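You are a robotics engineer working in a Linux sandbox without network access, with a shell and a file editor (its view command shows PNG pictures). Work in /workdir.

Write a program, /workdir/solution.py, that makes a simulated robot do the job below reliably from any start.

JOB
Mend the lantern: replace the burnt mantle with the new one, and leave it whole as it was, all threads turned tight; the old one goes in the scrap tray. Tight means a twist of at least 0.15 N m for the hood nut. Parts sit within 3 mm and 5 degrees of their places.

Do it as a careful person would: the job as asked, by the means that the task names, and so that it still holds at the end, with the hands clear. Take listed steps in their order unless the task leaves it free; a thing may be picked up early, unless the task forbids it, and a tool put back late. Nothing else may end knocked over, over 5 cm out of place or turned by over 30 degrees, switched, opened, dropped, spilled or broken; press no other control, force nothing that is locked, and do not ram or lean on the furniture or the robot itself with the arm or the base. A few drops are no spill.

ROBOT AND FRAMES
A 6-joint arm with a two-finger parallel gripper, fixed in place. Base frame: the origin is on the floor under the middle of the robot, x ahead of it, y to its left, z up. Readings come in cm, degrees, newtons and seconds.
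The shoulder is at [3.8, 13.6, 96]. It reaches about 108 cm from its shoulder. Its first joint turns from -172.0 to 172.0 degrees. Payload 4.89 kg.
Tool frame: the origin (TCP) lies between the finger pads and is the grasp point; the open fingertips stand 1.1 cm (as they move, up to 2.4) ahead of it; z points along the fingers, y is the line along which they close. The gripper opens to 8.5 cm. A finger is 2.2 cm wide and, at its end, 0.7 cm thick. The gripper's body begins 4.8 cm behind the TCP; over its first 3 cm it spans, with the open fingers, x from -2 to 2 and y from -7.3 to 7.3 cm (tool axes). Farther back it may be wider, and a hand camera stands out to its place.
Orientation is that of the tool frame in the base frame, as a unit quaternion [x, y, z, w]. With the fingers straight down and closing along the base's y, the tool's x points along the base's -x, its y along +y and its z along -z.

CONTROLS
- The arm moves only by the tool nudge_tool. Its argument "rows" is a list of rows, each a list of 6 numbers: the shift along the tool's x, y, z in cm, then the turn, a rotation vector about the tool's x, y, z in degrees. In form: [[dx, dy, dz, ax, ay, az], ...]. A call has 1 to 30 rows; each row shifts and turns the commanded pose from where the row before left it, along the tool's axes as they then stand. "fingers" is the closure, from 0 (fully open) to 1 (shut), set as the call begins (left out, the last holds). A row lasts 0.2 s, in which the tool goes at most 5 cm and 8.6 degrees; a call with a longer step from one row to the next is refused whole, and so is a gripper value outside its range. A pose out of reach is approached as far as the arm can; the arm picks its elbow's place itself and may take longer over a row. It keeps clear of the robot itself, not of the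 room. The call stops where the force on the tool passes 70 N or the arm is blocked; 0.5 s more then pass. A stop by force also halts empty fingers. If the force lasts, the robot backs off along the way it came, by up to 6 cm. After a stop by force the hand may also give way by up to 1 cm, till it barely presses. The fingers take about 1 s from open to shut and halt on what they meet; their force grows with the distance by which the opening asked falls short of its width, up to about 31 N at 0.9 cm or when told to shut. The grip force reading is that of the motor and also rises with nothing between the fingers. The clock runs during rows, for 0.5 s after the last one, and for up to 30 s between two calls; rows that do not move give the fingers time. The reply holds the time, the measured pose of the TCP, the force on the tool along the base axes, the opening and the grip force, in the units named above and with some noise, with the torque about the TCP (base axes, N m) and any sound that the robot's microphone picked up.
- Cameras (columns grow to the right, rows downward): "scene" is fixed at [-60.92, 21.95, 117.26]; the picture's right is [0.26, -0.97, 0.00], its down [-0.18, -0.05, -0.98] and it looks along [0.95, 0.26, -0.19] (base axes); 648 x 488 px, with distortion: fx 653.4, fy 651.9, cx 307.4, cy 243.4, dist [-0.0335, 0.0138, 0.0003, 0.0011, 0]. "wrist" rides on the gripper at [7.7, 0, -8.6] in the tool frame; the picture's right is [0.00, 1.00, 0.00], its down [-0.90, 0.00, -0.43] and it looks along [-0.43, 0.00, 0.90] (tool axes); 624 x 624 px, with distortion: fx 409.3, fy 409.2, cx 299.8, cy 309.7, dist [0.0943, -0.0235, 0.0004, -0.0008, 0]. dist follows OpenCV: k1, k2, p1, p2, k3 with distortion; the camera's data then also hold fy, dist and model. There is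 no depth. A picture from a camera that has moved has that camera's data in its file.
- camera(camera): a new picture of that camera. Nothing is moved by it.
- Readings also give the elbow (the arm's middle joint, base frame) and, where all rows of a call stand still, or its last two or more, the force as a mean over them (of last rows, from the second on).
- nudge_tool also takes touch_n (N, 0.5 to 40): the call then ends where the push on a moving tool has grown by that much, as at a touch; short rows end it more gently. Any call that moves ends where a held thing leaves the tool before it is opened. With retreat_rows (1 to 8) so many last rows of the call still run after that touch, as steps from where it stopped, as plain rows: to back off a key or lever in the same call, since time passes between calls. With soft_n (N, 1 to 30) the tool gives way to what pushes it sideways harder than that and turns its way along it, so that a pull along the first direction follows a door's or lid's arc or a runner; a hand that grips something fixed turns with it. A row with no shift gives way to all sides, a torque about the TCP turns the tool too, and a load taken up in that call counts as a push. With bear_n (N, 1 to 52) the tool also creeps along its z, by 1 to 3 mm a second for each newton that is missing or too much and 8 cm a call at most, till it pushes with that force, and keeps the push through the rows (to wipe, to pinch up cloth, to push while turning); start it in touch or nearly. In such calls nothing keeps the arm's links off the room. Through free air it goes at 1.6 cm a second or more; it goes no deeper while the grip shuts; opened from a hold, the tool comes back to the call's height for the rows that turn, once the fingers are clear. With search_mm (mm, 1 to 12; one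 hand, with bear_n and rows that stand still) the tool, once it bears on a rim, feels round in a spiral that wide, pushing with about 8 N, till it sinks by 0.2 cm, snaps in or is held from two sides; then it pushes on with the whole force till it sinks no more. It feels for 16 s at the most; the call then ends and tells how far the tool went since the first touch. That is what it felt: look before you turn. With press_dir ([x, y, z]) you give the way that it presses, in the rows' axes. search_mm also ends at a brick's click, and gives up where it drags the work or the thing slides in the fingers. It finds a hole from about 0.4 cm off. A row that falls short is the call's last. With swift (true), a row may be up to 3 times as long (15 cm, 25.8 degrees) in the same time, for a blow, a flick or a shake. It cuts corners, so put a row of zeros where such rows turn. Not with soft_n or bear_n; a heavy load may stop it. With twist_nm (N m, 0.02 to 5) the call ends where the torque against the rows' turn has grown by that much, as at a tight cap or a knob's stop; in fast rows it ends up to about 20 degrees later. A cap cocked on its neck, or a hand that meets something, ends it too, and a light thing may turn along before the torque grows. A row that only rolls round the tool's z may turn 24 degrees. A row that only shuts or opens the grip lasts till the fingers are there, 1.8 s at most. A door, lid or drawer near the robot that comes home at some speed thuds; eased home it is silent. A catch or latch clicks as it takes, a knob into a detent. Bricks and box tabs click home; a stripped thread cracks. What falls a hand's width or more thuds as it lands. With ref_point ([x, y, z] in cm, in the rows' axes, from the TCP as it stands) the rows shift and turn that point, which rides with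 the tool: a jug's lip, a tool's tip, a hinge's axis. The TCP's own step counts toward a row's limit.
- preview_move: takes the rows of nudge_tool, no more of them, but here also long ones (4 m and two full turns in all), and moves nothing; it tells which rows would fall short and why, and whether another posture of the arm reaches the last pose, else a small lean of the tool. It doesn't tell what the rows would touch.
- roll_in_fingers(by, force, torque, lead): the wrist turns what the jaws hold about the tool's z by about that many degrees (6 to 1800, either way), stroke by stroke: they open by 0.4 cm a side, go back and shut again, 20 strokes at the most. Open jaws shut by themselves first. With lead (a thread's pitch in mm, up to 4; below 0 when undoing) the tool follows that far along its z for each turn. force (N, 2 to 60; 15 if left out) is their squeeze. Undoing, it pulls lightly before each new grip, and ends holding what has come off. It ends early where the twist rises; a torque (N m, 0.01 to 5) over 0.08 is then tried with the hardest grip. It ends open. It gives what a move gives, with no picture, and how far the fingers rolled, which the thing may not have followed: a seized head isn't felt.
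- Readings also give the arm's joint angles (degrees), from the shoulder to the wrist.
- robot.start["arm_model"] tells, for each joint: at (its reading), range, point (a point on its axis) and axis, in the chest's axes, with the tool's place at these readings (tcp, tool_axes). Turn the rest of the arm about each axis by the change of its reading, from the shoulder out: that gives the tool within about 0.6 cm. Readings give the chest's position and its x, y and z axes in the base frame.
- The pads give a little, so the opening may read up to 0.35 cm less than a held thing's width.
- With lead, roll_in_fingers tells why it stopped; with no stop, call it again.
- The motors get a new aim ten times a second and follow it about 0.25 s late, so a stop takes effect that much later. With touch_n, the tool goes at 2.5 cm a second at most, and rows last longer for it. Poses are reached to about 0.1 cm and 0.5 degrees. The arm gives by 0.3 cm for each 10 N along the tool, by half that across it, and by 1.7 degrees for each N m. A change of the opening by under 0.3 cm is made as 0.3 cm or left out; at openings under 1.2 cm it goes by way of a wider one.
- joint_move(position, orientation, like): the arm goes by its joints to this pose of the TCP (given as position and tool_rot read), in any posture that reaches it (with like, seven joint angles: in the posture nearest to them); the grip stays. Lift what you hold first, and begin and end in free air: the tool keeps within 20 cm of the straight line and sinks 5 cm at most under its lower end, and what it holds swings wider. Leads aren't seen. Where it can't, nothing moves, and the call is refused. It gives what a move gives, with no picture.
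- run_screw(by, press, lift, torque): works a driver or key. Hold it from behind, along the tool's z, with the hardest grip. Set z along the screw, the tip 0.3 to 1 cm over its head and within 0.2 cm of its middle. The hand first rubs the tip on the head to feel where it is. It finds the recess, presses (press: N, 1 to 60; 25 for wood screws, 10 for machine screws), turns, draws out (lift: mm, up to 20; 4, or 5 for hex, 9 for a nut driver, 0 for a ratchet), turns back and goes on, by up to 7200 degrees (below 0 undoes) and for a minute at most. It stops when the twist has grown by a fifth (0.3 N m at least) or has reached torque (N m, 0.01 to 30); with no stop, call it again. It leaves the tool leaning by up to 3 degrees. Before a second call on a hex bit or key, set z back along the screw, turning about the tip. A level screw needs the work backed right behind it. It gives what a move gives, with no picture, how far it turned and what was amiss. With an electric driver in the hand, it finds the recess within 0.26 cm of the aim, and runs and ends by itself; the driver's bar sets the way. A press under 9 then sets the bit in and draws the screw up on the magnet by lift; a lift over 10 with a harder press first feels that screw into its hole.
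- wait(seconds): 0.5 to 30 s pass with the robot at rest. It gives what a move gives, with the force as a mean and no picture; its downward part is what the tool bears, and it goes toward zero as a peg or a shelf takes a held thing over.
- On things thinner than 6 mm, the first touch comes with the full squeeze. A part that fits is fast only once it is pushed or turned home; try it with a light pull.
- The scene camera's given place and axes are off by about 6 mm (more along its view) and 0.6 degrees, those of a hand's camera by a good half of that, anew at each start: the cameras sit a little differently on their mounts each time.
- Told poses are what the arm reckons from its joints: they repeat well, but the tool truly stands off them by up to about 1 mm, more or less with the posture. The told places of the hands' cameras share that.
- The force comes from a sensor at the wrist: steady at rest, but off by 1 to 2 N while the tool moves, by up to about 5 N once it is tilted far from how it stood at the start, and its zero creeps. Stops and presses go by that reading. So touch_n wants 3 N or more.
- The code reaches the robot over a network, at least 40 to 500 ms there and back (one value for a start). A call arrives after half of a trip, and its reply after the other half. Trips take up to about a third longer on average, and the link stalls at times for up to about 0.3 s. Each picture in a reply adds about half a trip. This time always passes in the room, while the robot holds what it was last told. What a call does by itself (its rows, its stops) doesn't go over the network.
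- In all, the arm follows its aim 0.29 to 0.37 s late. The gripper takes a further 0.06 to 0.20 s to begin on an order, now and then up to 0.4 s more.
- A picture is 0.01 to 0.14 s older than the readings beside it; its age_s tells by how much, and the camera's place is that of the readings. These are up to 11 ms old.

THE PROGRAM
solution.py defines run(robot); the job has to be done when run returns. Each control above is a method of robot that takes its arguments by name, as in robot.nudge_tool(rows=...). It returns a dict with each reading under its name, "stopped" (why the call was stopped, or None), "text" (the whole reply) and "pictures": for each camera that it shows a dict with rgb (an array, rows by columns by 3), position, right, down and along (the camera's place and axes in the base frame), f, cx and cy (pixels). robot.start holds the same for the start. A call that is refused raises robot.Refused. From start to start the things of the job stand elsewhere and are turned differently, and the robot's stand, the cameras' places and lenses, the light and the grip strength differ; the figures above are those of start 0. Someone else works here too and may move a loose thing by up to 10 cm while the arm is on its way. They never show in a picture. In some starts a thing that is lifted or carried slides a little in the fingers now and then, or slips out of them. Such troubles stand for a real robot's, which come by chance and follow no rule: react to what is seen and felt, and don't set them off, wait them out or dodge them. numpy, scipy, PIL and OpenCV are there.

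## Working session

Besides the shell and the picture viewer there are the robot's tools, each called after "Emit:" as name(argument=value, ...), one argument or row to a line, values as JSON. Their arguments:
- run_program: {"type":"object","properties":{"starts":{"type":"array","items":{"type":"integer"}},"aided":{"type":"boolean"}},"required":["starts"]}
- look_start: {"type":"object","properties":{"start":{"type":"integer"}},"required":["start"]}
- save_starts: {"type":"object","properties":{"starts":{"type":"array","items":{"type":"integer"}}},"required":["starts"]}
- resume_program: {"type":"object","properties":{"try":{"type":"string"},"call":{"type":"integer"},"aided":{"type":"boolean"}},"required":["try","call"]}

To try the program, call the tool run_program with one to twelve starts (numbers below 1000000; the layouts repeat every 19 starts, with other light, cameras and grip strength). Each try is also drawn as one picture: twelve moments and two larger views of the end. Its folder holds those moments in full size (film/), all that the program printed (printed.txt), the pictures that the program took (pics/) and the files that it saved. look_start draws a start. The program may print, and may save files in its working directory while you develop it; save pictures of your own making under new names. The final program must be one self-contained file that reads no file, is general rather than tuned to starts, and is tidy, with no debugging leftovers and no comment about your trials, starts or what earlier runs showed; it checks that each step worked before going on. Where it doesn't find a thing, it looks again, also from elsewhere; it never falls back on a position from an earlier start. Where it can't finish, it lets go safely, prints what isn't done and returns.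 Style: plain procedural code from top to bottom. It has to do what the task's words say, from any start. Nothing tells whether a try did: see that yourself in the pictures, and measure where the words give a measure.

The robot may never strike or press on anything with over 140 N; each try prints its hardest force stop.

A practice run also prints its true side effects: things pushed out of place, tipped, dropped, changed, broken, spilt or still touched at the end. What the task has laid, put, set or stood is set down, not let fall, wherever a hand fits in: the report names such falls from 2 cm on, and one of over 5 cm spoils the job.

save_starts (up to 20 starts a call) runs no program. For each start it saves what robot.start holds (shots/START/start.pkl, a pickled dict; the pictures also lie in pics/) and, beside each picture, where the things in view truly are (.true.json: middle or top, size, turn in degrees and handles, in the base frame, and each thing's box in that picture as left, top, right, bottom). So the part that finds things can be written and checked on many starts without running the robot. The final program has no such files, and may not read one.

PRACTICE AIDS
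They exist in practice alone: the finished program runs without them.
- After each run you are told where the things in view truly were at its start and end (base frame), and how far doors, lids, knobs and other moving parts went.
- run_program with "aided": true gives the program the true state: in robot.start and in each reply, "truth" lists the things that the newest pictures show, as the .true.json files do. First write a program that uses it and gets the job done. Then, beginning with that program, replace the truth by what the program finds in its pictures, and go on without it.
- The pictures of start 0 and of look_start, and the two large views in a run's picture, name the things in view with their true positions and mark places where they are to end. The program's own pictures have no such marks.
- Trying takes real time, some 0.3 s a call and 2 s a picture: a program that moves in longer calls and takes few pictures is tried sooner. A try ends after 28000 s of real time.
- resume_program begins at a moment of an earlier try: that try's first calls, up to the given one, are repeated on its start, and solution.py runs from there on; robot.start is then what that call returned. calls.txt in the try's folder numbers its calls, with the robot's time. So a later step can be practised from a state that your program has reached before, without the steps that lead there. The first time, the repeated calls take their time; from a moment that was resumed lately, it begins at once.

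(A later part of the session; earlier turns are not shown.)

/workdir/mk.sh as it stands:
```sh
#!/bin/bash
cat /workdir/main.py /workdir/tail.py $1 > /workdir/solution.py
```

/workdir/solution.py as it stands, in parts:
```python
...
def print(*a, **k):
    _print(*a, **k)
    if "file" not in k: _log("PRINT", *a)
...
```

```bash
cd /workdir && sed -n 940,1406p main.py
```

```text
    else:
        thing, _ = slide_to_lines(pic, was, known_things(but=name), radius)
        S["loose"][name], score = fit_resting(pic, thing)
        seen = score > SEEN
    if not seen or np.linalg.norm(middle(where(name)) - middle(was)) > radius:
        raise Mishap("it isn't where it was")
    return where(name)


def find_on_table(name, first):
    """Searches the table for a part, from a place outwards; a find counts when two nearer views bear it out."""
    for pic in lookouts(first):
        thing = spot_part(pic, name, SEEN)
        if thing is None:
            continue
        thing, far_score = best_pose(look_from_above(middle(thing), S["yaw"] + 30), name, [middle(thing)], 2.0)
        if far_score < SEEN:
            continue
        thing, score = best_pose(look_closely(thing), name, [middle(thing)], 1.5)
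        if score > max(SEEN, 2 * FOUND - far_score):
            S["loose"][name] = thing
            return
    raise Unfinished(f"{TITLE[name]} isn't to be found")


def find(name):
    """Searches the rod and then the table for a part that is lost."""
    jaws(8.5)
    last = S["p"]
    for pic in lookouts(S["lantern"]):
        if measure_lantern(pic, [name]):
            break
    else:
        raise Unfinished("the lantern isn't to be seen")
    travel(S["lantern"], S["yaw"], 0)
    pic = look()
    measure_lantern(pic, [name])
    height = spot_on_rod(pic, name, np.arange(SEAT[name], HEIGHT["base"], 0.8))
    if height is None:
        find_on_table(name, last)
    else:
        S["on_rod"][name] = height


def find_tray(pics):
    """Brings the tray's place up to date from these pictures, or else from further wide views."""
    tray, wide = spot_tray(pics), lookouts(S["lantern"])
    while tray is None:
        pic = next(wide, None)
        if pic is None:
            raise Unfinished("the scrap tray isn't to be found")
        pics = pics[-2:] + [pic]
        tray = spot_tray(pics)
    S["tray"] = tray


def find_lantern(start):
    """Finds the lantern in the scene camera, or else by looking round; gives a view from above that bears it out."""
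    for yaw, ask_scene in ((None, True), (60, True), (30, False), (90, False), (0, True)):
        go([*S["p"][:2], max(S["p"][2], start[2] - 10)])
        if yaw is None:
            go(start)
        else:
            go([*(S["shoulder"] + 50 * heading(yaw))[:2], start[2]], yaw, 10)
        first = spot_lantern(prepare(S["robot"].camera(camera="scene")["pictures"]["scene"])) if ask_scene else None
        if first is None:
            first = spot_lantern(look())
        if first is None:
            continue
        S["yaw"] = yaw_of(first - S["shoulder"])
        p = first + 34 * UP - 12 * heading(S["yaw"])
        go([*S["p"][:2], max(S["p"][2], p[2])])
        go(within_reach([*p[:2], max(p[2], start[2] - 8)], S["yaw"]), S["yaw"], 0)
        pic = look()
        second = spot_lantern(pic)
        if second is not None and np.linalg.norm(second - first) < 15:
            S["lantern"] = second
            return pic
    raise Unfinished("the lantern isn't to be found")


def align(pics):
    """Shifts the lantern's foot and the wrist camera's mount till views from several sides roughly agree."""
    _, hood, nut = stack(S["lantern"], OUTSIDE)
    misses = []
    for pic in pics:
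        foot = slide_to_lines(pic, hood, [nut], 3.0)[0]["foot"] - SEAT["hood"] * UP
        things, _ = refit(pic, stack(foot, OUTSIDE), np.eye(3, 6), reaches=(20, 14, 10, 6, 4))
        misses.append(things[0]["foot"] - S["lantern"])
    ways = np.vstack([np.hstack([np.eye(3), -pic["axes"]]) for pic in pics])
    x = np.linalg.solve(ways.T @ ways + np.diag([0, 0, 0, 0.05, 0.05, 0.05]), ways.T @ np.concatenate(misses))
    S["lantern"], S["fix"] = S["lantern"] + x[:3], np.r_[x[3:], 0, 0, 0]


def calibrate(pics):
    """Fits the wrist camera's mount and the lantern's place on the board to views from several sides."""
    def scene(v):
        things = stack(S["lantern"] + v[:2] @ LEVEL, OUTSIDE)
        return [view for pic in pics for view in views(mounted(pic, S["fix"] + v[2:]), things)]

    x, score = fit(scene, np.array([1, 1, 0.5, 0.5, 0.7, 0.5, 0.5, 0.5]), (14, 10, 6, 4, 2.5, 2))
    if score < FOUND:
        raise Mishap("the views of the lantern don't agree")
    S["lantern"], S["fix"] = S["lantern"] + x[:2] @ LEVEL, S["fix"] + x[2:]


def touch_nut(doubt):
    """The height of the nut's top, by touch; it is expected within doubt of its place."""
    go(S["lantern"] + (NUT_TOP + tip_ahead(0) + doubt) * UP, S["yaw"], 0)
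    jaws(0)
    touched = feel(-2 * doubt, 0.1)
    top = tool_now()[0][2] - tip_ahead(0)
    go(S["p"] + 2 * UP)
    if not touched:
        raise Mishap("the nut isn't felt")
    return top


def survey():
    """Finds the lantern, sets the camera right on it, and finds the board, the tray and the new mantle."""
    start = S["p"]
    for aside in (0, 20, -20):
        try:
            jaws(8.5)
            wide, pics = find_lantern(start), []
            for swing, height in ((0, 25.5), (-90, 24.5), (0, 23.5), (90, 24.5)):
                go(S["lantern"] + height * UP, S["yaw"] + aside + swing, 0)
                pics.append(look())
            align(pics)
            calibrate(pics)
            # The views can't tell a higher lantern from a lower camera; a touch can.
            rise = (touch_nut(3.0) - NUT_TOP - S["lantern"][2]) * UP
            S["lantern"], S["fix"] = S["lantern"] + rise, S["fix"] + np.r_[rise @ pics[0]["told_axes"], 0, 0, 0]
            calibrate(pics)
            break
        except Mishap as why:
            print(f"Surveying again: {why}.")
            S["fix"] = np.zeros(6)
    else:
        raise Unfinished("the lantern can't be measured")
    pics = [mounted(pic, S["fix"]) for pic in [wide] + pics]
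    ring = np.array([S["lantern"] + 11 * heading(yaw) for yaw in range(0, 360, 6)])
    colours = [sample(pic["colour"], project(pic, ring[in_view(pic, ring)])) for pic in pics]
    S["wood"] = np.median(np.vstack(colours), axis=0)
    S["board"], S["board_pics"] = spot_area(pics, "board", 0), pics
    if S["board"] is None:
        raise Unfinished("the board isn't to be seen")
    find_tray(pics)
    mantle = spot_part(pics[0], "mantle", SEEN)
    jaws(8.5)
    find_on_table("mantle", S["lantern"] if mantle is None else middle(mantle))


# ---------------------------------------------------------------- the nut

def stroke_to(limit):
    """The longest roll towards a limit of the wrist that is a whole number of the nut's eight flats."""
    return 45 * np.trunc((limit - wrist_angle()) / 45)


def grip_nut():
    """Shuts the fingers on two flats of the nut."""
    width = jaws(0)
    if 2.3 < width < 2.7:
        jaws(NUT_OPEN)
        roll(18 if wrist_angle() < 0 else -18)
        width = jaws(0)
    if not 1.9 < width < 2.7:
        raise Mishap("the fingers didn't shut on the nut")
    return width


def unscrew():
    """Undoes the nut stroke by stroke till it follows a light pull; ends holding it."""
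    width = grip_nut()
    for n in range(17):
        before = tool_now()[0][2]
        nudge([[0, 0, -0.22, 0, 0, 0]] + [STILL] * 3)
        if tool_now()[0][2] - before > 0.13:
            return width
        nudge([[0, 0, 0.22, 0, 0, 0]])
        jaws(NUT_OPEN)
        roll(stroke_to(ROLL_LIMIT))
        width = grip_nut()
        stroke = stroke_to(-ROLL_LIMIT)
        # Once the nut is loose, a growing twist would only turn the whole lantern.
        roll(stroke, rise=-PITCH * stroke / 360, twist_nm=0.12 if n else 1.0)
    raise Unfinished("the hood nut doesn't come off")


def screw_down():
    """Runs the nut down stroke by stroke, tightens it while pressing the lantern down, and checks its height."""
    S["held"] = None
    nudge([[0, 0, 0.06, 0, 0, 0]])
    for _ in range(14):
        stroke = stroke_to(ROLL_LIMIT)
        if roll(stroke, twist_nm=0.09):
            break
        jaws(NUT_OPEN)
        go([*S["lantern"][:2], max(S["p"][2] - PITCH * stroke / 360, S["lantern"][2] + NUT_TOP + 0.95)])
        roll(stroke_to(-ROLL_LIMIT))
        grip_nut()
    else:
        raise Mishap("the thread doesn't take")
    for _ in range(4):
        jaws(NUT_OPEN)
        go([*S["lantern"][:2], S["lantern"][2] + NUT_TOP + 1.1])
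        roll(stroke_to(-60))
        grip_nut()
        slack = nudge([[0, 0, 0.1, 0, 0, 0]] * 4 + [STILL] * 2)["wrist_torque"][2]
        twist = 0
        while twist < TIGHT and wrist_angle() < 60:
            roll(3)
            twist = S["reply"]["wrist_torque"][2] - min(max(slack, -0.03), 0.03)
        if twist >= TIGHT:
            break
    jaws(NUT_OPEN)
    S["on_rod"]["nut"] = SEAT["nut"]
    rise_clear()
    if twist < TIGHT:
        raise Mishap("it doesn't get tight")
    proud = touch_nut(1.0) - S["lantern"][2] - NUT_TOP
    if proud > 0.2:
        raise Mishap(f"it is tight {proud:.1f} cm over its place")
    print(f"The nut is tight with {twist:.2f} N m, {proud:+.2f} cm from its first height.")


# ---------------------------------------------------------------- picking and placing

def pick(name, hold):
    """Grips a part, measuring it on the way down, and lifts it clear."""
    thing, on_rod, (yaw, lean, width, _) = where(name), name in S["on_rod"], hold
    p = grip_place(thing, *hold)
    travel([p[0], p[1], 0], yaw, lean)
    jaws(width + SPARE)
    if not on_rod:
        hover = max(middle(thing)[2] + extent(thing, UP) + 2, S["lantern"][2] + 6) + hang(p)
        go([p[0], p[1], hover], step=2.0)
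    p = grip_place(measure(name, 2.0), *hold)
    go([p[0], p[1], S["p"][2]])
    if feel(p[2] - S["p"][2], 0.5, touch=5):
        raise Mishap("the fingers met something on the way down")
    thing = measure(name, 0.6)
    go(grip_place(thing, *hold), step=0.3)
    settle()
    if name == "nut" and on_rod:
        got = unscrew()
        thing = part(name, tool_now()[0] + thing["foot"] - grip_place(thing, *hold))
    else:
        asked = 0 if GRIP[name]["hard"] else width - 0.55
        got = jaws(asked)
        if not max(asked + 0.25, 0.55 * width) < got < width + 0.45:
            raise Mishap("the fingers didn't shut on it")
    across = S["R"][:, 1]
    take_as_held(shifted(thing, np.r_[across * (across @ (tool_now()[0] - middle(thing))), 0, 0, 0]), got)
    forget(name)
    if on_rod and feel(clear_height(S["p"], thing) - S["p"][2], 0.5, touch=8):
        release()
        raise Mishap("it sticks on the rod")
    rise_clear()


def release():
    width, S["held"] = S["held"]["width"], None
    jaws(width + SPARE)


def set_down(place, yaw, lean):
    """Sets the held part down on the board or in the tray by touch, and sees that it is there."""
    thing, p = place_for_held(place, yaw, lean)
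    travel([p[0], p[1], 0], yaw, lean)
    go(p + 9.5 * UP, step=2.0)
    if feel(-8.2, 0.5) or not feel(-2.0, 0.12):
        S["blocked"].append((*place[:2], 3.0, S["lantern"][2] + 8))
        raise Mishap("it doesn't come to rest where it should")
    release()
    go(p + (extent(thing, UP) + 7) * UP, step=1.5)
    S["loose"][thing["name"]] = thing
    measure(thing["name"], 1.5)


def park(yaws=None, lean=None):
    """Sets the held part down at a free place on the board."""
    rise_clear()
    yaw_now, lean_now = yaw_and_lean()
    lean = lean_now if lean is None else lean
    place, yaw = free_place(yaws or [yaw_now] + easy_yaws(), lean)
    set_down(place, yaw, lean)


def seen_in_tray(name):
    pic = look_from_above(S["tray"]["centre"], S["yaw"])
    thing, score = fit_resting(pic, slide_to_lines(pic, S["loose"][name], known_things(but=name), 1.5)[0])
    find_tray([pic])
    return score > SEEN and beyond(S["tray"], middle(thing)) < -1.5


def put_in_tray():
    """Looks where the tray is now, sets the held part down in it, and sees that it is inside."""
    name, (yaw, lean) = S["held"]["name"], yaw_and_lean()
    find_tray([look_from_above(S["tray"]["centre"], yaw)])
    set_down(S["tray"]["centre"], yaw, lean)
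    if not seen_in_tray(name):
        raise Mishap("it isn't in the tray")


def put_on_rod():
    """Lines the held part up with the rod and lowers it by touch, feeling round a little where it catches."""
    name, (yaw, lean) = S["held"]["name"], yaw_and_lean()
    seat = SEAT[name] + THREAD * (name == "nut")

    def height():
        return held_part(*tool_now())["foot"][2] - S["lantern"][2]

    travel(S["lantern"] - held_part(np.zeros(3), S["R"])["foot"], yaw, lean)
    for aside in FEELERS:
        pic = look()
        if not measure_lantern(pic):
            raise Mishap("the lantern isn't where it was")
        measure_held(pic)
        thing = held_part(*tool_now())
        if np.linalg.norm((thing["foot"] - S["lantern"])[:2]) > 1.5:
            travel(S["lantern"] - held_part(np.zeros(3), S["R"])["foot"], yaw, lean)
            continue
        tilt = np.degrees(np.arctan2(thing["axis"] @ heading(yaw), thing["axis"][2]))
        if abs(tilt) > 8 or (abs(tilt) > 3 and name == "nut"):
            raise Mishap("it has turned in the fingers")
        if abs(tilt) > 2:
            lean += tilt
        clear = thing["foot"][2] - S["lantern"][2] > HEIGHT["base"] - 0.1
        foot = [*S["lantern"][:2], thing["foot"][2]] + down(yaw) @ [*aside, 0] * (1.0 if clear else 0.5)
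        if clear:
            foot[2] = max(foot[2], S["lantern"][2] + HEIGHT["base"] + 0.3)
        go(foot - held_part(np.zeros(3), down(yaw, lean))["foot"], yaw, lean, step=0.5)
        settle()
        # The lightest touch counts at the rod's tip; further down the rod rubs in the part's holes.
        touched, tip = False, HEIGHT["base"]
        for level, step, touch in ((tip - 0.8, 0.15, 3), (tip - HEIGHT[name] - 1.4, 0.15, 6), (seat + 1.0, 0.5, 6),
                                   (seat - 0.5, 0.12, 5)):
            level = max(level, seat - 0.5)
            if not touched and height() > level + 0.1:
                touched = feel(level - height(), step, touch)
        if not touched:
            raise Mishap("it doesn't come to rest on the lantern")
        if height() < seat + (0.2 if name == "nut" else 0.35):
            break
        go(S["p"] + 0.4 * UP, step=0.2)
    else:
        raise Mishap("it doesn't go onto the rod")
    if name == "nut":
        return screw_down()
    release()
    rise_clear()
    pic = look()
    if not measure_lantern(pic, [name]) or spot_on_rod(pic, name, [seat]) != seat:
        raise Mishap("it isn't seen in its place")
    S["on_rod"][name] = seat


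def righting_holds(thing):
    """Holds with which a part that isn't upright can be turned towards it, each with the lean to set it down."""
    tilt, holds = tilt_of(thing), {}
    swing = min(tilt, 90)
    for yaw, _, width, _ in holds_on(thing, [0]):
        ahead = thing["axis"] @ heading(yaw)
        if abs(thing["axis"] @ heading(yaw + 90)) > 0.1:
            continue
        for side, lean, after in ((-1, swing, 0), (1, -swing, 0), (-1, 33, 33 - swing), (1, 33 - swing, 33)):
            if side * ahead > 0 or tilt > (90 if thing["name"] in EITHER_WAY_UP else 180) - UPRIGHT:
                offset = side * max(tips_below(after) + 0.2 - extent(thing, -side * heading(yaw)), 0)
                holds[yaw, lean, width, offset] = after
    return holds


def rearrange(name):
    """Stands a part up that lies, or else moves it to where it is easier to get at."""
    thing = where(name)
    if name in S["on_rod"]:
        raise Unfinished(f"{TITLE[name]} can't be reached on the rod")
    holds = righting_holds(thing) if tilt_of(thing) > UPRIGHT else {}
    hold = roomiest(holds, [thing], 0.5)
    if hold is not None:
        pick(name, hold)
        return park(easy_yaws(), holds[hold])
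    hold = roomiest(holds_on(thing, ANY_LEAN, (0, -0.6, 0.6)), [thing], -0.3)
    if hold is None:
        raise Unfinished(f"{TITLE[name]} can't be reached")
    pick(name, hold)
    park(sorted(easy_yaws(), key=lambda yaw: round(down(yaw, hold[1]) @ S["held"]["axis"] @ heading(S["yaw"]), 2)))


def direct_hold(name, goal):
    """A hold with which a part can go straight from where it is to the goal; or None."""
    thing = where(name)
    if goal == "tray":
        leans = GRIP[name]["leans"] if name in S["on_rod"] else ANY_LEAN
        return roomiest(holds_on(thing, leans), [thing, resting(name, S["tray"]["centre"], thing["axis"])], 0.1)
    if tilt_of(thing) > UPRIGHT:
        return None
    ends = [thing] + [part(name, S["lantern"] + SEAT[name] * UP)] * (goal == "rod")
    return roomiest(holds_on(thing, GRIP[name]["leans"]), ends, 0.4)


def bring(name, goal):
    """Takes a part from wherever it is to the board, the tray or the rod, and starts over when a step fails."""
    for swing in RETRY_SWINGS:
        S["swing"] = swing
        try:
            if S["held"] and goal == "rod":
                park()
            if not S["held"] and where(name) is None:
                find(name)
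                if goal == "rod" and name != "nut" and S["on_rod"].get(name) == SEAT[name]:
                    return
                if goal == "tray" and beyond(S["tray"], middle(where(name))) < -1.5:
                    return
            if not S["held"]:
                hold = direct_hold(name, goal)
                if hold is None:
                    rearrange(name)
                    continue
                pick(name, hold)
            {"board": park, "tray": put_in_tray, "rod": put_on_rod}[goal]()
            print(f"{S['reply']['clock']:.0f} s: {TITLE[name]} is {'in' if goal == 'tray' else 'on'} the {goal}.")
            return
        except Mishap as why:
            print(f"{S['reply']['clock']:.0f} s: starting over with {TITLE[name]}: {why}.")
            if not S["held"]:
                forget(name)
                nudge([STILL] * 10)
                jaws(max(GRIP[name]["width"] + SPARE, S["reply"]["gripper_width"]))
    raise Unfinished(f"{TITLE[name]} didn't get to the {goal}")


def let_go_and_withdraw():
    """Sets down what is still held, and takes the hand up and back."""
    for _ in range(3):
        try:
            if S["held"]:
                park()
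            if S["lantern"] is not None:
                rise_clear()
                go(S["p"] + 6 * UP - 10 * heading(S["yaw"]))
            return
        except (Mishap, Unfinished, S["robot"].Refused) as why:
            print(f"While letting go: {why}.")


def run(robot):
    start = robot.start
    arm = {key: np.array(value, float) for key, value in start["arm_model"].items()}
    arm["chest"], arm["chest axes"] = np.array(start["chest position"]), np.array(start["chest axes"]).T
    S.update(robot=robot, reply=start, arm=arm, fix=np.zeros(6), held=None, lantern=None, tray=None, loose={}, swing=0,
             blocked=[], on_rod={name: SEAT[name] for name in ("burnt", "globe", "cap", "hood", "nut")})
    S["p"], S["R"] = tool_now()
    S["shoulder"] = arm_at(arm["at"])[0][0]
    steps = [(name, "board") for name in ("nut", "hood", "cap", "globe")] + [("burnt", "tray")]
    steps += [(name, "rod") for name in ("mantle", "globe", "cap", "hood", "nut")]
    try:
        survey()
        while steps:
            bring(*steps[0])
            steps.pop(0)
        print("The lantern is mended.")
    except (Mishap, Unfinished, robot.Refused) as why:
        print(f"Stopped: {why}. Not done: " + ", ".join(f"{TITLE[name]} to the {goal}" for name, goal in steps) + ".")
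    let_go_and_withdraw()
```

```bash
cd /workdir && cat tail.py && ./mk.sh
```

```text
# ======== development logging only
import pickle as _pk, time as _t
_N = {'base':'lantern base','burnt':'burnt mantle','mantle':'new mantle','globe':'glass globe','cap':'heat cap','hood':'lantern hood','nut':'hood nut'}
_D = {"n": 0, "T": {}, "log": open("log.txt", "w")}
def _log(*a):
    print(f"{S['reply']['clock']:6.1f}", *[np.round(x, 2).tolist() if isinstance(x, (np.ndarray, float, np.floating)) else x for x in a], file=_D["log"], flush=True)
def _err(thing):
    t = _D["T"].get(_N[thing["name"]])
    return None if t is None else ("err", np.round(middle(thing) - t["centre"], 2).tolist(), "tilt", round(tilt_of(thing)), t["tilt"])
def look():
    r = S["robot"].camera(camera="wrist"); raw = r["pictures"]["wrist"]
    t = r.get("truth") or []
    _D["T"] = {x["name"]: x for x in (t["things"] if isinstance(t, dict) else t)}
    _D["n"] += 1
    import sys as _s
    by = _s._getframe(1).f_code.co_name + "<" + _s._getframe(2).f_code.co_name
    keep = {k: v for k, v in S.items() if k not in ("robot", "reply", "board_pics")}
    _pk.dump(dict(raw, rgb=cv2.imencode(".png", raw["rgb"])[1], S=keep, by=by, reply={**{k: v for k, v in S["reply"].items() if k != "pictures"}, "truth": list(_D["T"].values())}), open("%03d.pkl" % _D["n"], "wb"))
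    _log("look", _D["n"], by, np.array(S["reply"]["position"]), np.array(yaw_and_lean()).round())
    return mounted(prepare(raw, (*tool_now(), S["reply"]["gripper_width"])), S["fix"])
def _wrap(name, after):
    f = globals()[name]
    def g(*a, **k):
        r = f(*a, **k); after(r, *a, **k); return r
    globals()[name] = g
_wrap("refit", lambda r, pic, things, ways, *a, **k: _log("    refit", things[0]["name"], len(ways), r[1], "moved", middle(r[0][0]) - middle(things[0]), _err(r[0][0])))
_nudge = nudge
def nudge(rows, **k):
    try:
        return _nudge(rows, **k)
    finally:
        r = S["reply"]; (r["stopped"] or "heard" in r["text"] or "out of reach" in r["text"]) and _log("  stop", str(r["stopped"])[:60], "THUD" * ("heard" in r["text"]), "REACH" * ("out of reach" in r["text"]), r["position"], r["wrist_force"], r["wrist_torque"][2], r["gripper_width"])
_wrap("calibrate", lambda r, *a: _log("calibrate", S["lantern"], S["fix"]))
_wrap("roomiest", lambda r, *a: _log("hold", r and np.array(r)))
_wrap("free_place", lambda r, *a: _log("place", r[0] - S["lantern"], r[1]))
_wrap("take_as_held", lambda r, th, w: _log("  held", th["name"], S["held"]["foot"], S["held"]["axis"], w, _err(th)))
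_wrap("grip_nut", lambda r: _log("  nut", r, wrist_angle(), S["reply"]["position"], S["reply"]["wrist_force"]))
_wrap("touch_nut", lambda r, d: _log("touch", r))
_wrap("bring", lambda r, *a: _log("=== done", a))
_print = print
def print(*a, **k):
    _print(*a, **k)
    if "file" not in k: _log("PRINT", *a)
_run = run
def run(robot):
    try:
        _run(robot)
    finally:
        _D["log"].close()
```

Emit:
run_program(
  starts=[206,5014,5024,5005,5012,5016,5055,5059,5062,5069],
  aided=true,
)

```text
start 206: the program ran to its end; ended at 692 s after 371 calls; force stops 0; side effects: none; picture: runs/038_start206/film.png
truly, at the start (base frame, cm): new mantle middle [19.6, 67.7, 75.8], turned -175.0 degrees; glass globe middle [43.0, 63.5, 84.1], turned 0.0 degrees; lantern hood middle [43.0, 63.5, 90.3], turned 0.0 degrees; hood nut middle [43.0, 63.5, 92.8], turned 0.0 degrees; burnt mantle middle [43.0, 63.5, 83.6], turned 0.0 degrees; scrap top [65.0, 58.5, 73.9], turned 0.0 degrees; lantern base middle [43.0, 63.5, 83.3], turned 0.0 degrees
truly, at the end (base frame, cm): new mantle middle [43.2, 63.8, 83.6], turned 180.0 degrees; glass globe middle [43.2, 63.7, 84.1], turned -3.0 degrees; lantern hood middle [43.2, 63.8, 90.3], turned -6.0 degrees; hood nut middle [43.2, 63.7, 92.8], turned 97.0 degrees; burnt mantle middle [65.0, 58.2, 76.2], turned 0.0 degrees; scrap top [65.0, 58.5, 73.9], turned 0.0 degrees; lantern base middle [43.2, 63.7, 83.3], turned -5.0 degrees; mending board middle [43.0, 63.5, 72.7], turned 0.0 degrees; scrap tray middle [65.0, 58.5, 75.0], turned 0.0 degrees
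214 s: the hood nut is on the board.
246 s: the hood is on the board.
281 s: the heat cap is on the board.
318 s: the globe is on the board.
367 s: the burnt mantle is in the tray.
423 s: the new mantle is on the rod.
472 s: the globe is on the rod.
509 s: the heat cap is on the rod.
546 s: the hood is on the rod.
The nut is tight with 0.30 N m, -0.01 cm from its first height.
690 s: the hood nut is on the rod.
The lantern is mended.

start 5014: the program ran to its end; ended at 849 s after 424 calls; force stops 0; side effects: none; picture: runs/038_start5014/film.png
truly, at the start (base frame, cm): new mantle middle [15.1, 65.4, 75.8], turned -147.0 degrees; glass globe middle [43.0, 73.5, 84.1], turned 0.0 degrees; heat cap middle [43.0, 73.5, 88.6], turned 0.0 degrees; lantern hood middle [43.0, 73.5, 90.3], turned 0.0 degrees; hood nut middle [43.0, 73.5, 92.8], turned 0.0 degrees; burnt mantle middle [43.0, 73.5, 83.6], turned 0.0 degrees
truly, at the end (base frame, cm): new mantle middle [43.0, 73.4, 83.6], turned -150.0 degrees; glass globe middle [43.0, 73.4, 84.1], turned 3.0 degrees; heat cap middle [42.9, 73.4, 88.6], turned -6.0 degrees; lantern hood middle [42.9, 73.5, 90.3], turned -1.0 degrees; hood nut middle [43.0, 73.4, 92.8], turned -79.0 degrees; burnt mantle middle [64.8, 68.4, 76.2], turned 0.0 degrees; scrap top [65.0, 68.5, 73.9], turned 0.0 degrees; lantern base middle [43.0, 73.4, 83.3], turned -1.0 degrees; mending board middle [43.0, 73.5, 72.7], turned 0.0 degrees; scrap tray middle [65.0, 68.5, 75.0], turned 0.0 degrees
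198 s: starting over with the hood nut: it slipped out of the fingers.
310 s: the hood nut is on the board.
346 s: the hood is on the board.
380 s: the heat cap is on the board.
420 s: the globe is on the board.
474 s: the burnt mantle is in the tray.
522 s: the new mantle is on the rod.
574 s: the globe is on the rod.
581 s: starting over with the heat cap: it isn't where it was.
662 s: the heat cap is on the rod.
700 s: the hood is on the rod.
The nut is tight with 0.32 N m, +0.01 cm from its first height.
847 s: the hood nut is on the rod.
The lantern is mended.

start 5024: the program ran to its end; ended at 727 s after 355 calls; force stops 0; side effects: none; picture: runs/038_start5024/film.png
truly, at the start (base frame, cm): new mantle middle [31.1, 61.8, 75.8], turned 133.0 degrees; glass globe middle [43.0, 58.5, 84.1], turned 0.0 degrees; lantern hood middle [43.0, 58.5, 90.3], turned 0.0 degrees; hood nut middle [43.0, 58.5, 92.8], turned 0.0 degrees; burnt mantle middle [43.0, 58.5, 83.6], turned 0.0 degrees; scrap top [65.0, 53.5, 73.9], turned 0.0 degrees
truly, at the end (base frame, cm): new mantle middle [42.9, 58.4, 83.6], turned 125.0 degrees; glass globe middle [42.9, 58.4, 84.1], turned -5.0 degrees; lantern hood middle [42.9, 58.4, 90.3], turned -3.0 degrees; hood nut middle [42.9, 58.4, 92.8], turned 92.0 degrees; burnt mantle middle [65.2, 53.3, 76.2], turned 0.0 degrees; scrap top [65.0, 53.5, 73.9], turned 0.0 degrees; lantern base middle [42.9, 58.4, 83.3], turned -6.0 degrees; mending board middle [43.0, 58.5, 72.7], turned 0.0 degrees; scrap tray middle [65.0, 53.5, 75.0], turned 0.0 degrees
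229 s: the hood nut is on the board.
263 s: the hood is on the board.
299 s: the heat cap is on the board.
341 s: the globe is on the board.
395 s: the burnt mantle is in the tray.
442 s: the new mantle is on the rod.
496 s: the globe is on the rod.
537 s: the heat cap is on the rod.
579 s: the hood is on the rod.
The nut is tight with 0.31 N m, +0.02 cm from its first height.
726 s: the hood nut is on the rod.
The lantern is mended.

start 5005: the program ran to its end; ended at 776 s after 358 calls; force stops 0; side effects: none; picture: runs/038_start5005/film.png
truly, at the start (base frame, cm): new mantle middle [31.1, 61.8, 75.8], turned 133.0 degrees; glass globe middle [43.0, 58.5, 84.1], turned 0.0 degrees; lantern hood middle [43.0, 58.5, 90.3], turned 0.0 degrees; hood nut middle [43.0, 58.5, 92.8], turned 0.0 degrees; burnt mantle middle [43.0, 58.5, 83.6], turned 0.0 degrees; scrap top [65.0, 53.5, 73.9], turned 0.0 degrees
truly, at the end (base frame, cm): new mantle middle [42.9, 58.5, 83.6], turned 132.0 degrees; glass globe middle [42.9, 58.5, 84.1], turned 0.0 degrees; lantern hood middle [43.0, 58.6, 90.3], turned 0.0 degrees; hood nut middle [43.0, 58.5, 92.8], turned 147.0 degrees; burnt mantle middle [65.0, 53.6, 76.2], turned 0.0 degrees; scrap top [65.0, 53.5, 73.9], turned 0.0 degrees; lantern base middle [43.0, 58.5, 83.3], turned 0.0 degrees; mending board middle [43.0, 58.5, 72.7], turned 0.0 degrees; scrap tray middle [65.0, 53.5, 75.0], turned 0.0 degrees
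229 s: the hood nut is on the board.
270 s: the hood is on the board.
311 s: the heat cap is on the board.
355 s: the globe is on the board.
410 s: the burnt mantle is in the tray.
472 s: the new mantle is on the rod.
525 s: the globe is on the rod.
570 s: the heat cap is on the rod.
612 s: the hood is on the rod.
The nut is tight with 0.29 N m, -0.03 cm from its first height.
774 s: the hood nut is on the rod.
The lantern is mended.

start 5012: the program ran to its end; ended at 706 s after 374 calls; force stops 0; side effects: none; picture: runs/038_start5012/film.png
truly, at the start (base frame, cm): new mantle middle [34.5, 61.9, 75.8], turned -171.0 degrees; glass globe middle [48.0, 63.5, 84.1], turned 0.0 degrees; lantern hood middle [48.0, 63.5, 90.3], turned 0.0 degrees; hood nut middle [48.0, 63.5, 92.8], turned 0.0 degrees; scrap top [70.0, 58.5, 73.9], turned 0.0 degrees
truly, at the end (base frame, cm): glass globe middle [48.0, 63.5, 84.1], turned 0.0 degrees; lantern hood middle [47.9, 63.4, 90.3], turned 0.0 degrees; hood nut middle [47.9, 63.5, 92.8], turned -127.0 degrees; burnt mantle middle [70.0, 58.3, 76.2], turned 0.0 degrees; scrap top [70.0, 58.5, 73.9], turned 0.0 degrees; lantern base middle [47.9, 63.5, 83.3], turned 0.0 degrees; mending board middle [48.0, 63.5, 72.7], turned 0.0 degrees; scrap tray middle [70.0, 58.5, 75.0], turned 0.0 degrees
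209 s: the hood nut is on the board.
248 s: the hood is on the board.
283 s: the heat cap is on the board.
323 s: the globe is on the board.
370 s: the burnt mantle is in the tray.
431 s: the new mantle is on the rod.
480 s: the globe is on the rod.
518 s: the heat cap is on the rod.
556 s: the hood is on the rod.
The nut is tight with 0.31 N m, +0.05 cm from its first height.
704 s: the hood nut is on the rod.
The lantern is mended.

start 5016: the program ran to its end; ended at 714 s after 371 calls; force stops 0; side effects: none; picture: runs/038_start5016/film.png
truly, at the start (base frame, cm): new mantle middle [34.4, 69.2, 75.8], turned -99.0 degrees; glass globe middle [48.0, 68.5, 84.1], turned 0.0 degrees; lantern hood middle [48.0, 68.5, 90.3], turned 0.0 degrees; hood nut middle [48.0, 68.5, 92.8], turned 0.0 degrees; burnt mantle middle [48.0, 68.5, 83.6], turned 0.0 degrees; scrap top [70.0, 63.5, 73.9], turned 0.0 degrees
truly, at the end (base frame, cm): glass globe middle [47.9, 68.6, 84.1], turned -1.0 degrees; lantern hood middle [47.9, 68.6, 90.3], turned 0.0 degrees; burnt mantle middle [69.9, 63.4, 76.2], turned 0.0 degrees; scrap top [70.0, 63.5, 73.9], turned 0.0 degrees; lantern base middle [47.9, 68.6, 83.3], turned 0.0 degrees; mending board middle [48.0, 68.5, 72.7], turned 0.0 degrees; scrap tray middle [70.0, 63.5, 75.0], turned 0.0 degrees
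219 s: the hood nut is on the board.
255 s: the hood is on the board.
290 s: the heat cap is on the board.
332 s: the globe is on the board.
381 s: the burnt mantle is in the tray.
427 s: the new mantle is on the rod.
476 s: the globe is on the rod.
518 s: the heat cap is on the rod.
556 s: the hood is on the rod.
The nut is tight with 0.33 N m, +0.01 cm from its first height.
712 s: the hood nut is on the rod.
The lantern is mended.

start 5055: the program ran to its end; ended at 855 s after 386 calls; force stops 0; side effects: none; picture: runs/038_start5055/film.png
truly, at the start (base frame, cm): new mantle middle [16.2, 77.5, 75.8], turned -122.0 degrees; glass globe middle [28.0, 73.5, 84.1], turned 0.0 degrees; lantern hood middle [28.0, 73.5, 90.3], turned 0.0 degrees; hood nut middle [28.0, 73.5, 92.8], turned 0.0 degrees; burnt mantle middle [28.0, 73.5, 83.6], turned 0.0 degrees; scrap top [50.0, 68.5, 73.9], turned 0.0 degrees
truly, at the end (base frame, cm): new mantle middle [27.8, 73.4, 83.6], turned -121.0 degrees; glass globe middle [27.9, 73.4, 84.1], turned -4.0 degrees; lantern hood middle [27.8, 73.4, 90.3], turned -2.0 degrees; hood nut middle [27.9, 73.4, 92.8], turned 115.0 degrees; burnt mantle middle [49.6, 68.0, 76.2], turned 0.0 degrees; scrap top [50.0, 68.5, 73.9], turned 0.0 degrees; lantern base middle [27.9, 73.4, 83.3], turned -1.0 degrees; mending board middle [28.0, 73.5, 72.7], turned 0.0 degrees; scrap tray middle [50.0, 68.5, 75.0], turned 0.0 degrees
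268 s: the hood nut is on the board.
307 s: the hood is on the board.
350 s: the heat cap is on the board.
394 s: the globe is on the board.
447 s: the burnt mantle is in the tray.
527 s: the new mantle is on the rod.
586 s: the globe is on the rod.
637 s: the heat cap is on the rod.
683 s: the hood is on the rod.
The nut is tight with 0.30 N m, +0.01 cm from its first height.
853 s: the hood nut is on the rod.
The lantern is mended.

start 5059: the program ran to its end; ended at 644 s after 349 calls; force stops 0; side effects: none; picture: runs/038_start5059/film.png
truly, at the start (base frame, cm): new mantle middle [25.4, 70.6, 75.8], turned -54.0 degrees; glass globe middle [43.0, 78.5, 84.1], turned 0.0 degrees; heat cap middle [43.0, 78.5, 88.6], turned 0.0 degrees; lantern hood middle [43.0, 78.5, 90.3], turned 0.0 degrees; hood nut middle [43.0, 78.5, 92.8], turned 0.0 degrees; burnt mantle middle [43.0, 78.5, 83.6], turned 0.0 degrees
truly, at the end (base frame, cm): new mantle middle [43.2, 78.5, 83.6], turned -56.0 degrees; glass globe middle [43.1, 78.4, 84.1], turned 0.0 degrees; heat cap middle [43.1, 78.5, 88.6], turned -2.0 degrees; lantern hood middle [43.2, 78.5, 90.3], turned -1.0 degrees; hood nut middle [43.1, 78.5, 92.8], turned 108.0 degrees; burnt mantle middle [64.9, 73.5, 76.2], turned 0.0 degrees; scrap top [65.0, 73.5, 73.9], turned 0.0 degrees; lantern base middle [43.1, 78.5, 83.3], turned 0.0 degrees; mending board middle [43.0, 78.5, 72.7], turned 0.0 degrees; scrap tray middle [65.0, 73.5, 75.0], turned 0.0 degrees
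196 s: the hood nut is on the board.
228 s: the hood is on the board.
262 s: the heat cap is on the board.
299 s: the globe is on the board.
348 s: the burnt mantle is in the tray.
388 s: the new mantle is on the rod.
436 s: the globe is on the rod.
474 s: the heat cap is on the rod.
508 s: the hood is on the rod.
The nut is tight with 0.30 N m, -0.01 cm from its first height.
642 s: the hood nut is on the rod.
The lantern is mended.

start 5062: the program ran to its end; ended at 661 s after 346 calls; force stops 0; side effects: none; picture: runs/038_start5062/film.png
truly, at the start (base frame, cm): new mantle middle [31.1, 61.8, 75.8], turned 133.0 degrees; glass globe middle [43.0, 58.5, 84.1], turned 0.0 degrees; lantern hood middle [43.0, 58.5, 90.3], turned 0.0 degrees; hood nut middle [43.0, 58.5, 92.8], turned 0.0 degrees; burnt mantle middle [43.0, 58.5, 83.6], turned 0.0 degrees; scrap top [65.0, 53.5, 73.9], turned 0.0 degrees; lantern base middle [43.0, 58.5, 83.3], turned 0.0 degrees
truly, at the end (base frame, cm): new mantle middle [42.9, 58.3, 83.6], turned 136.0 degrees; glass globe middle [42.9, 58.3, 84.1], turned 3.0 degrees; lantern hood middle [42.9, 58.3, 90.3], turned 3.0 degrees; hood nut middle [42.9, 58.4, 92.8], turned 150.0 degrees; burnt mantle middle [64.9, 53.4, 76.2], turned -1.0 degrees; scrap top [65.0, 53.5, 73.9], turned 0.0 degrees; lantern base middle [42.9, 58.4, 83.3], turned 3.0 degrees; mending board middle [43.0, 58.5, 72.7], turned 0.0 degrees; scrap tray middle [65.0, 53.5, 75.0], turned 0.0 degrees
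206 s: the hood nut is on the board.
237 s: the hood is on the board.
272 s: the heat cap is on the board.
312 s: the globe is on the board.
360 s: the burnt mantle is in the tray.
407 s: the new mantle is on the rod.
458 s: the globe is on the rod.
495 s: the heat cap is on the rod.
530 s: the hood is on the rod.
The nut is tight with 0.29 N m, -0.00 cm from its first height.
660 s: the hood nut is on the rod.
The lantern is mended.

start 5069: the program ran to its end; ended at 770 s after 375 calls; force stops 0; side effects: none; picture: runs/038_start5069/film.png
truly, at the start (base frame, cm): new mantle middle [34.5, 61.9, 75.8], turned -171.0 degrees; glass globe middle [48.0, 63.5, 84.1], turned 0.0 degrees; lantern hood middle [48.0, 63.5, 90.3], turned 0.0 degrees; hood nut middle [48.0, 63.5, 92.8], turned 0.0 degrees; burnt mantle middle [48.0, 63.5, 83.6], turned 0.0 degrees; scrap top [70.0, 58.5, 73.9], turned 0.0 degrees
truly, at the end (base frame, cm): new mantle middle [48.0, 63.3, 83.6], turned -172.0 degrees; glass globe middle [48.0, 63.3, 84.1], turned 0.0 degrees; lantern hood middle [48.0, 63.3, 90.3], turned -1.0 degrees; hood nut middle [48.0, 63.4, 92.8], turned -128.0 degrees; burnt mantle middle [70.0, 58.4, 76.2], turned -5.0 degrees; scrap top [70.0, 58.5, 73.9], turned 0.0 degrees; lantern base middle [48.0, 63.4, 83.3], turned -1.0 degrees; mending board middle [48.0, 63.5, 72.7], turned 0.0 degrees; scrap tray middle [70.0, 58.5, 75.0], turned 0.0 degrees
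222 s: the hood nut is on the board.
260 s: the hood is on the board.
299 s: the heat cap is on the board.
337 s: the globe is on the board.
387 s: the burnt mantle is in the tray.
439 s: the new mantle is on the rod.
445 s: starting over with the globe: it isn't where it was.
528 s: the globe is on the rod.
570 s: the heat cap is on the rod.
612 s: the hood is on the rod.
The nut is tight with 0.32 N m, -0.00 cm from its first height.
768 s: the hood nut is on the rod.
The lantern is mended.
```

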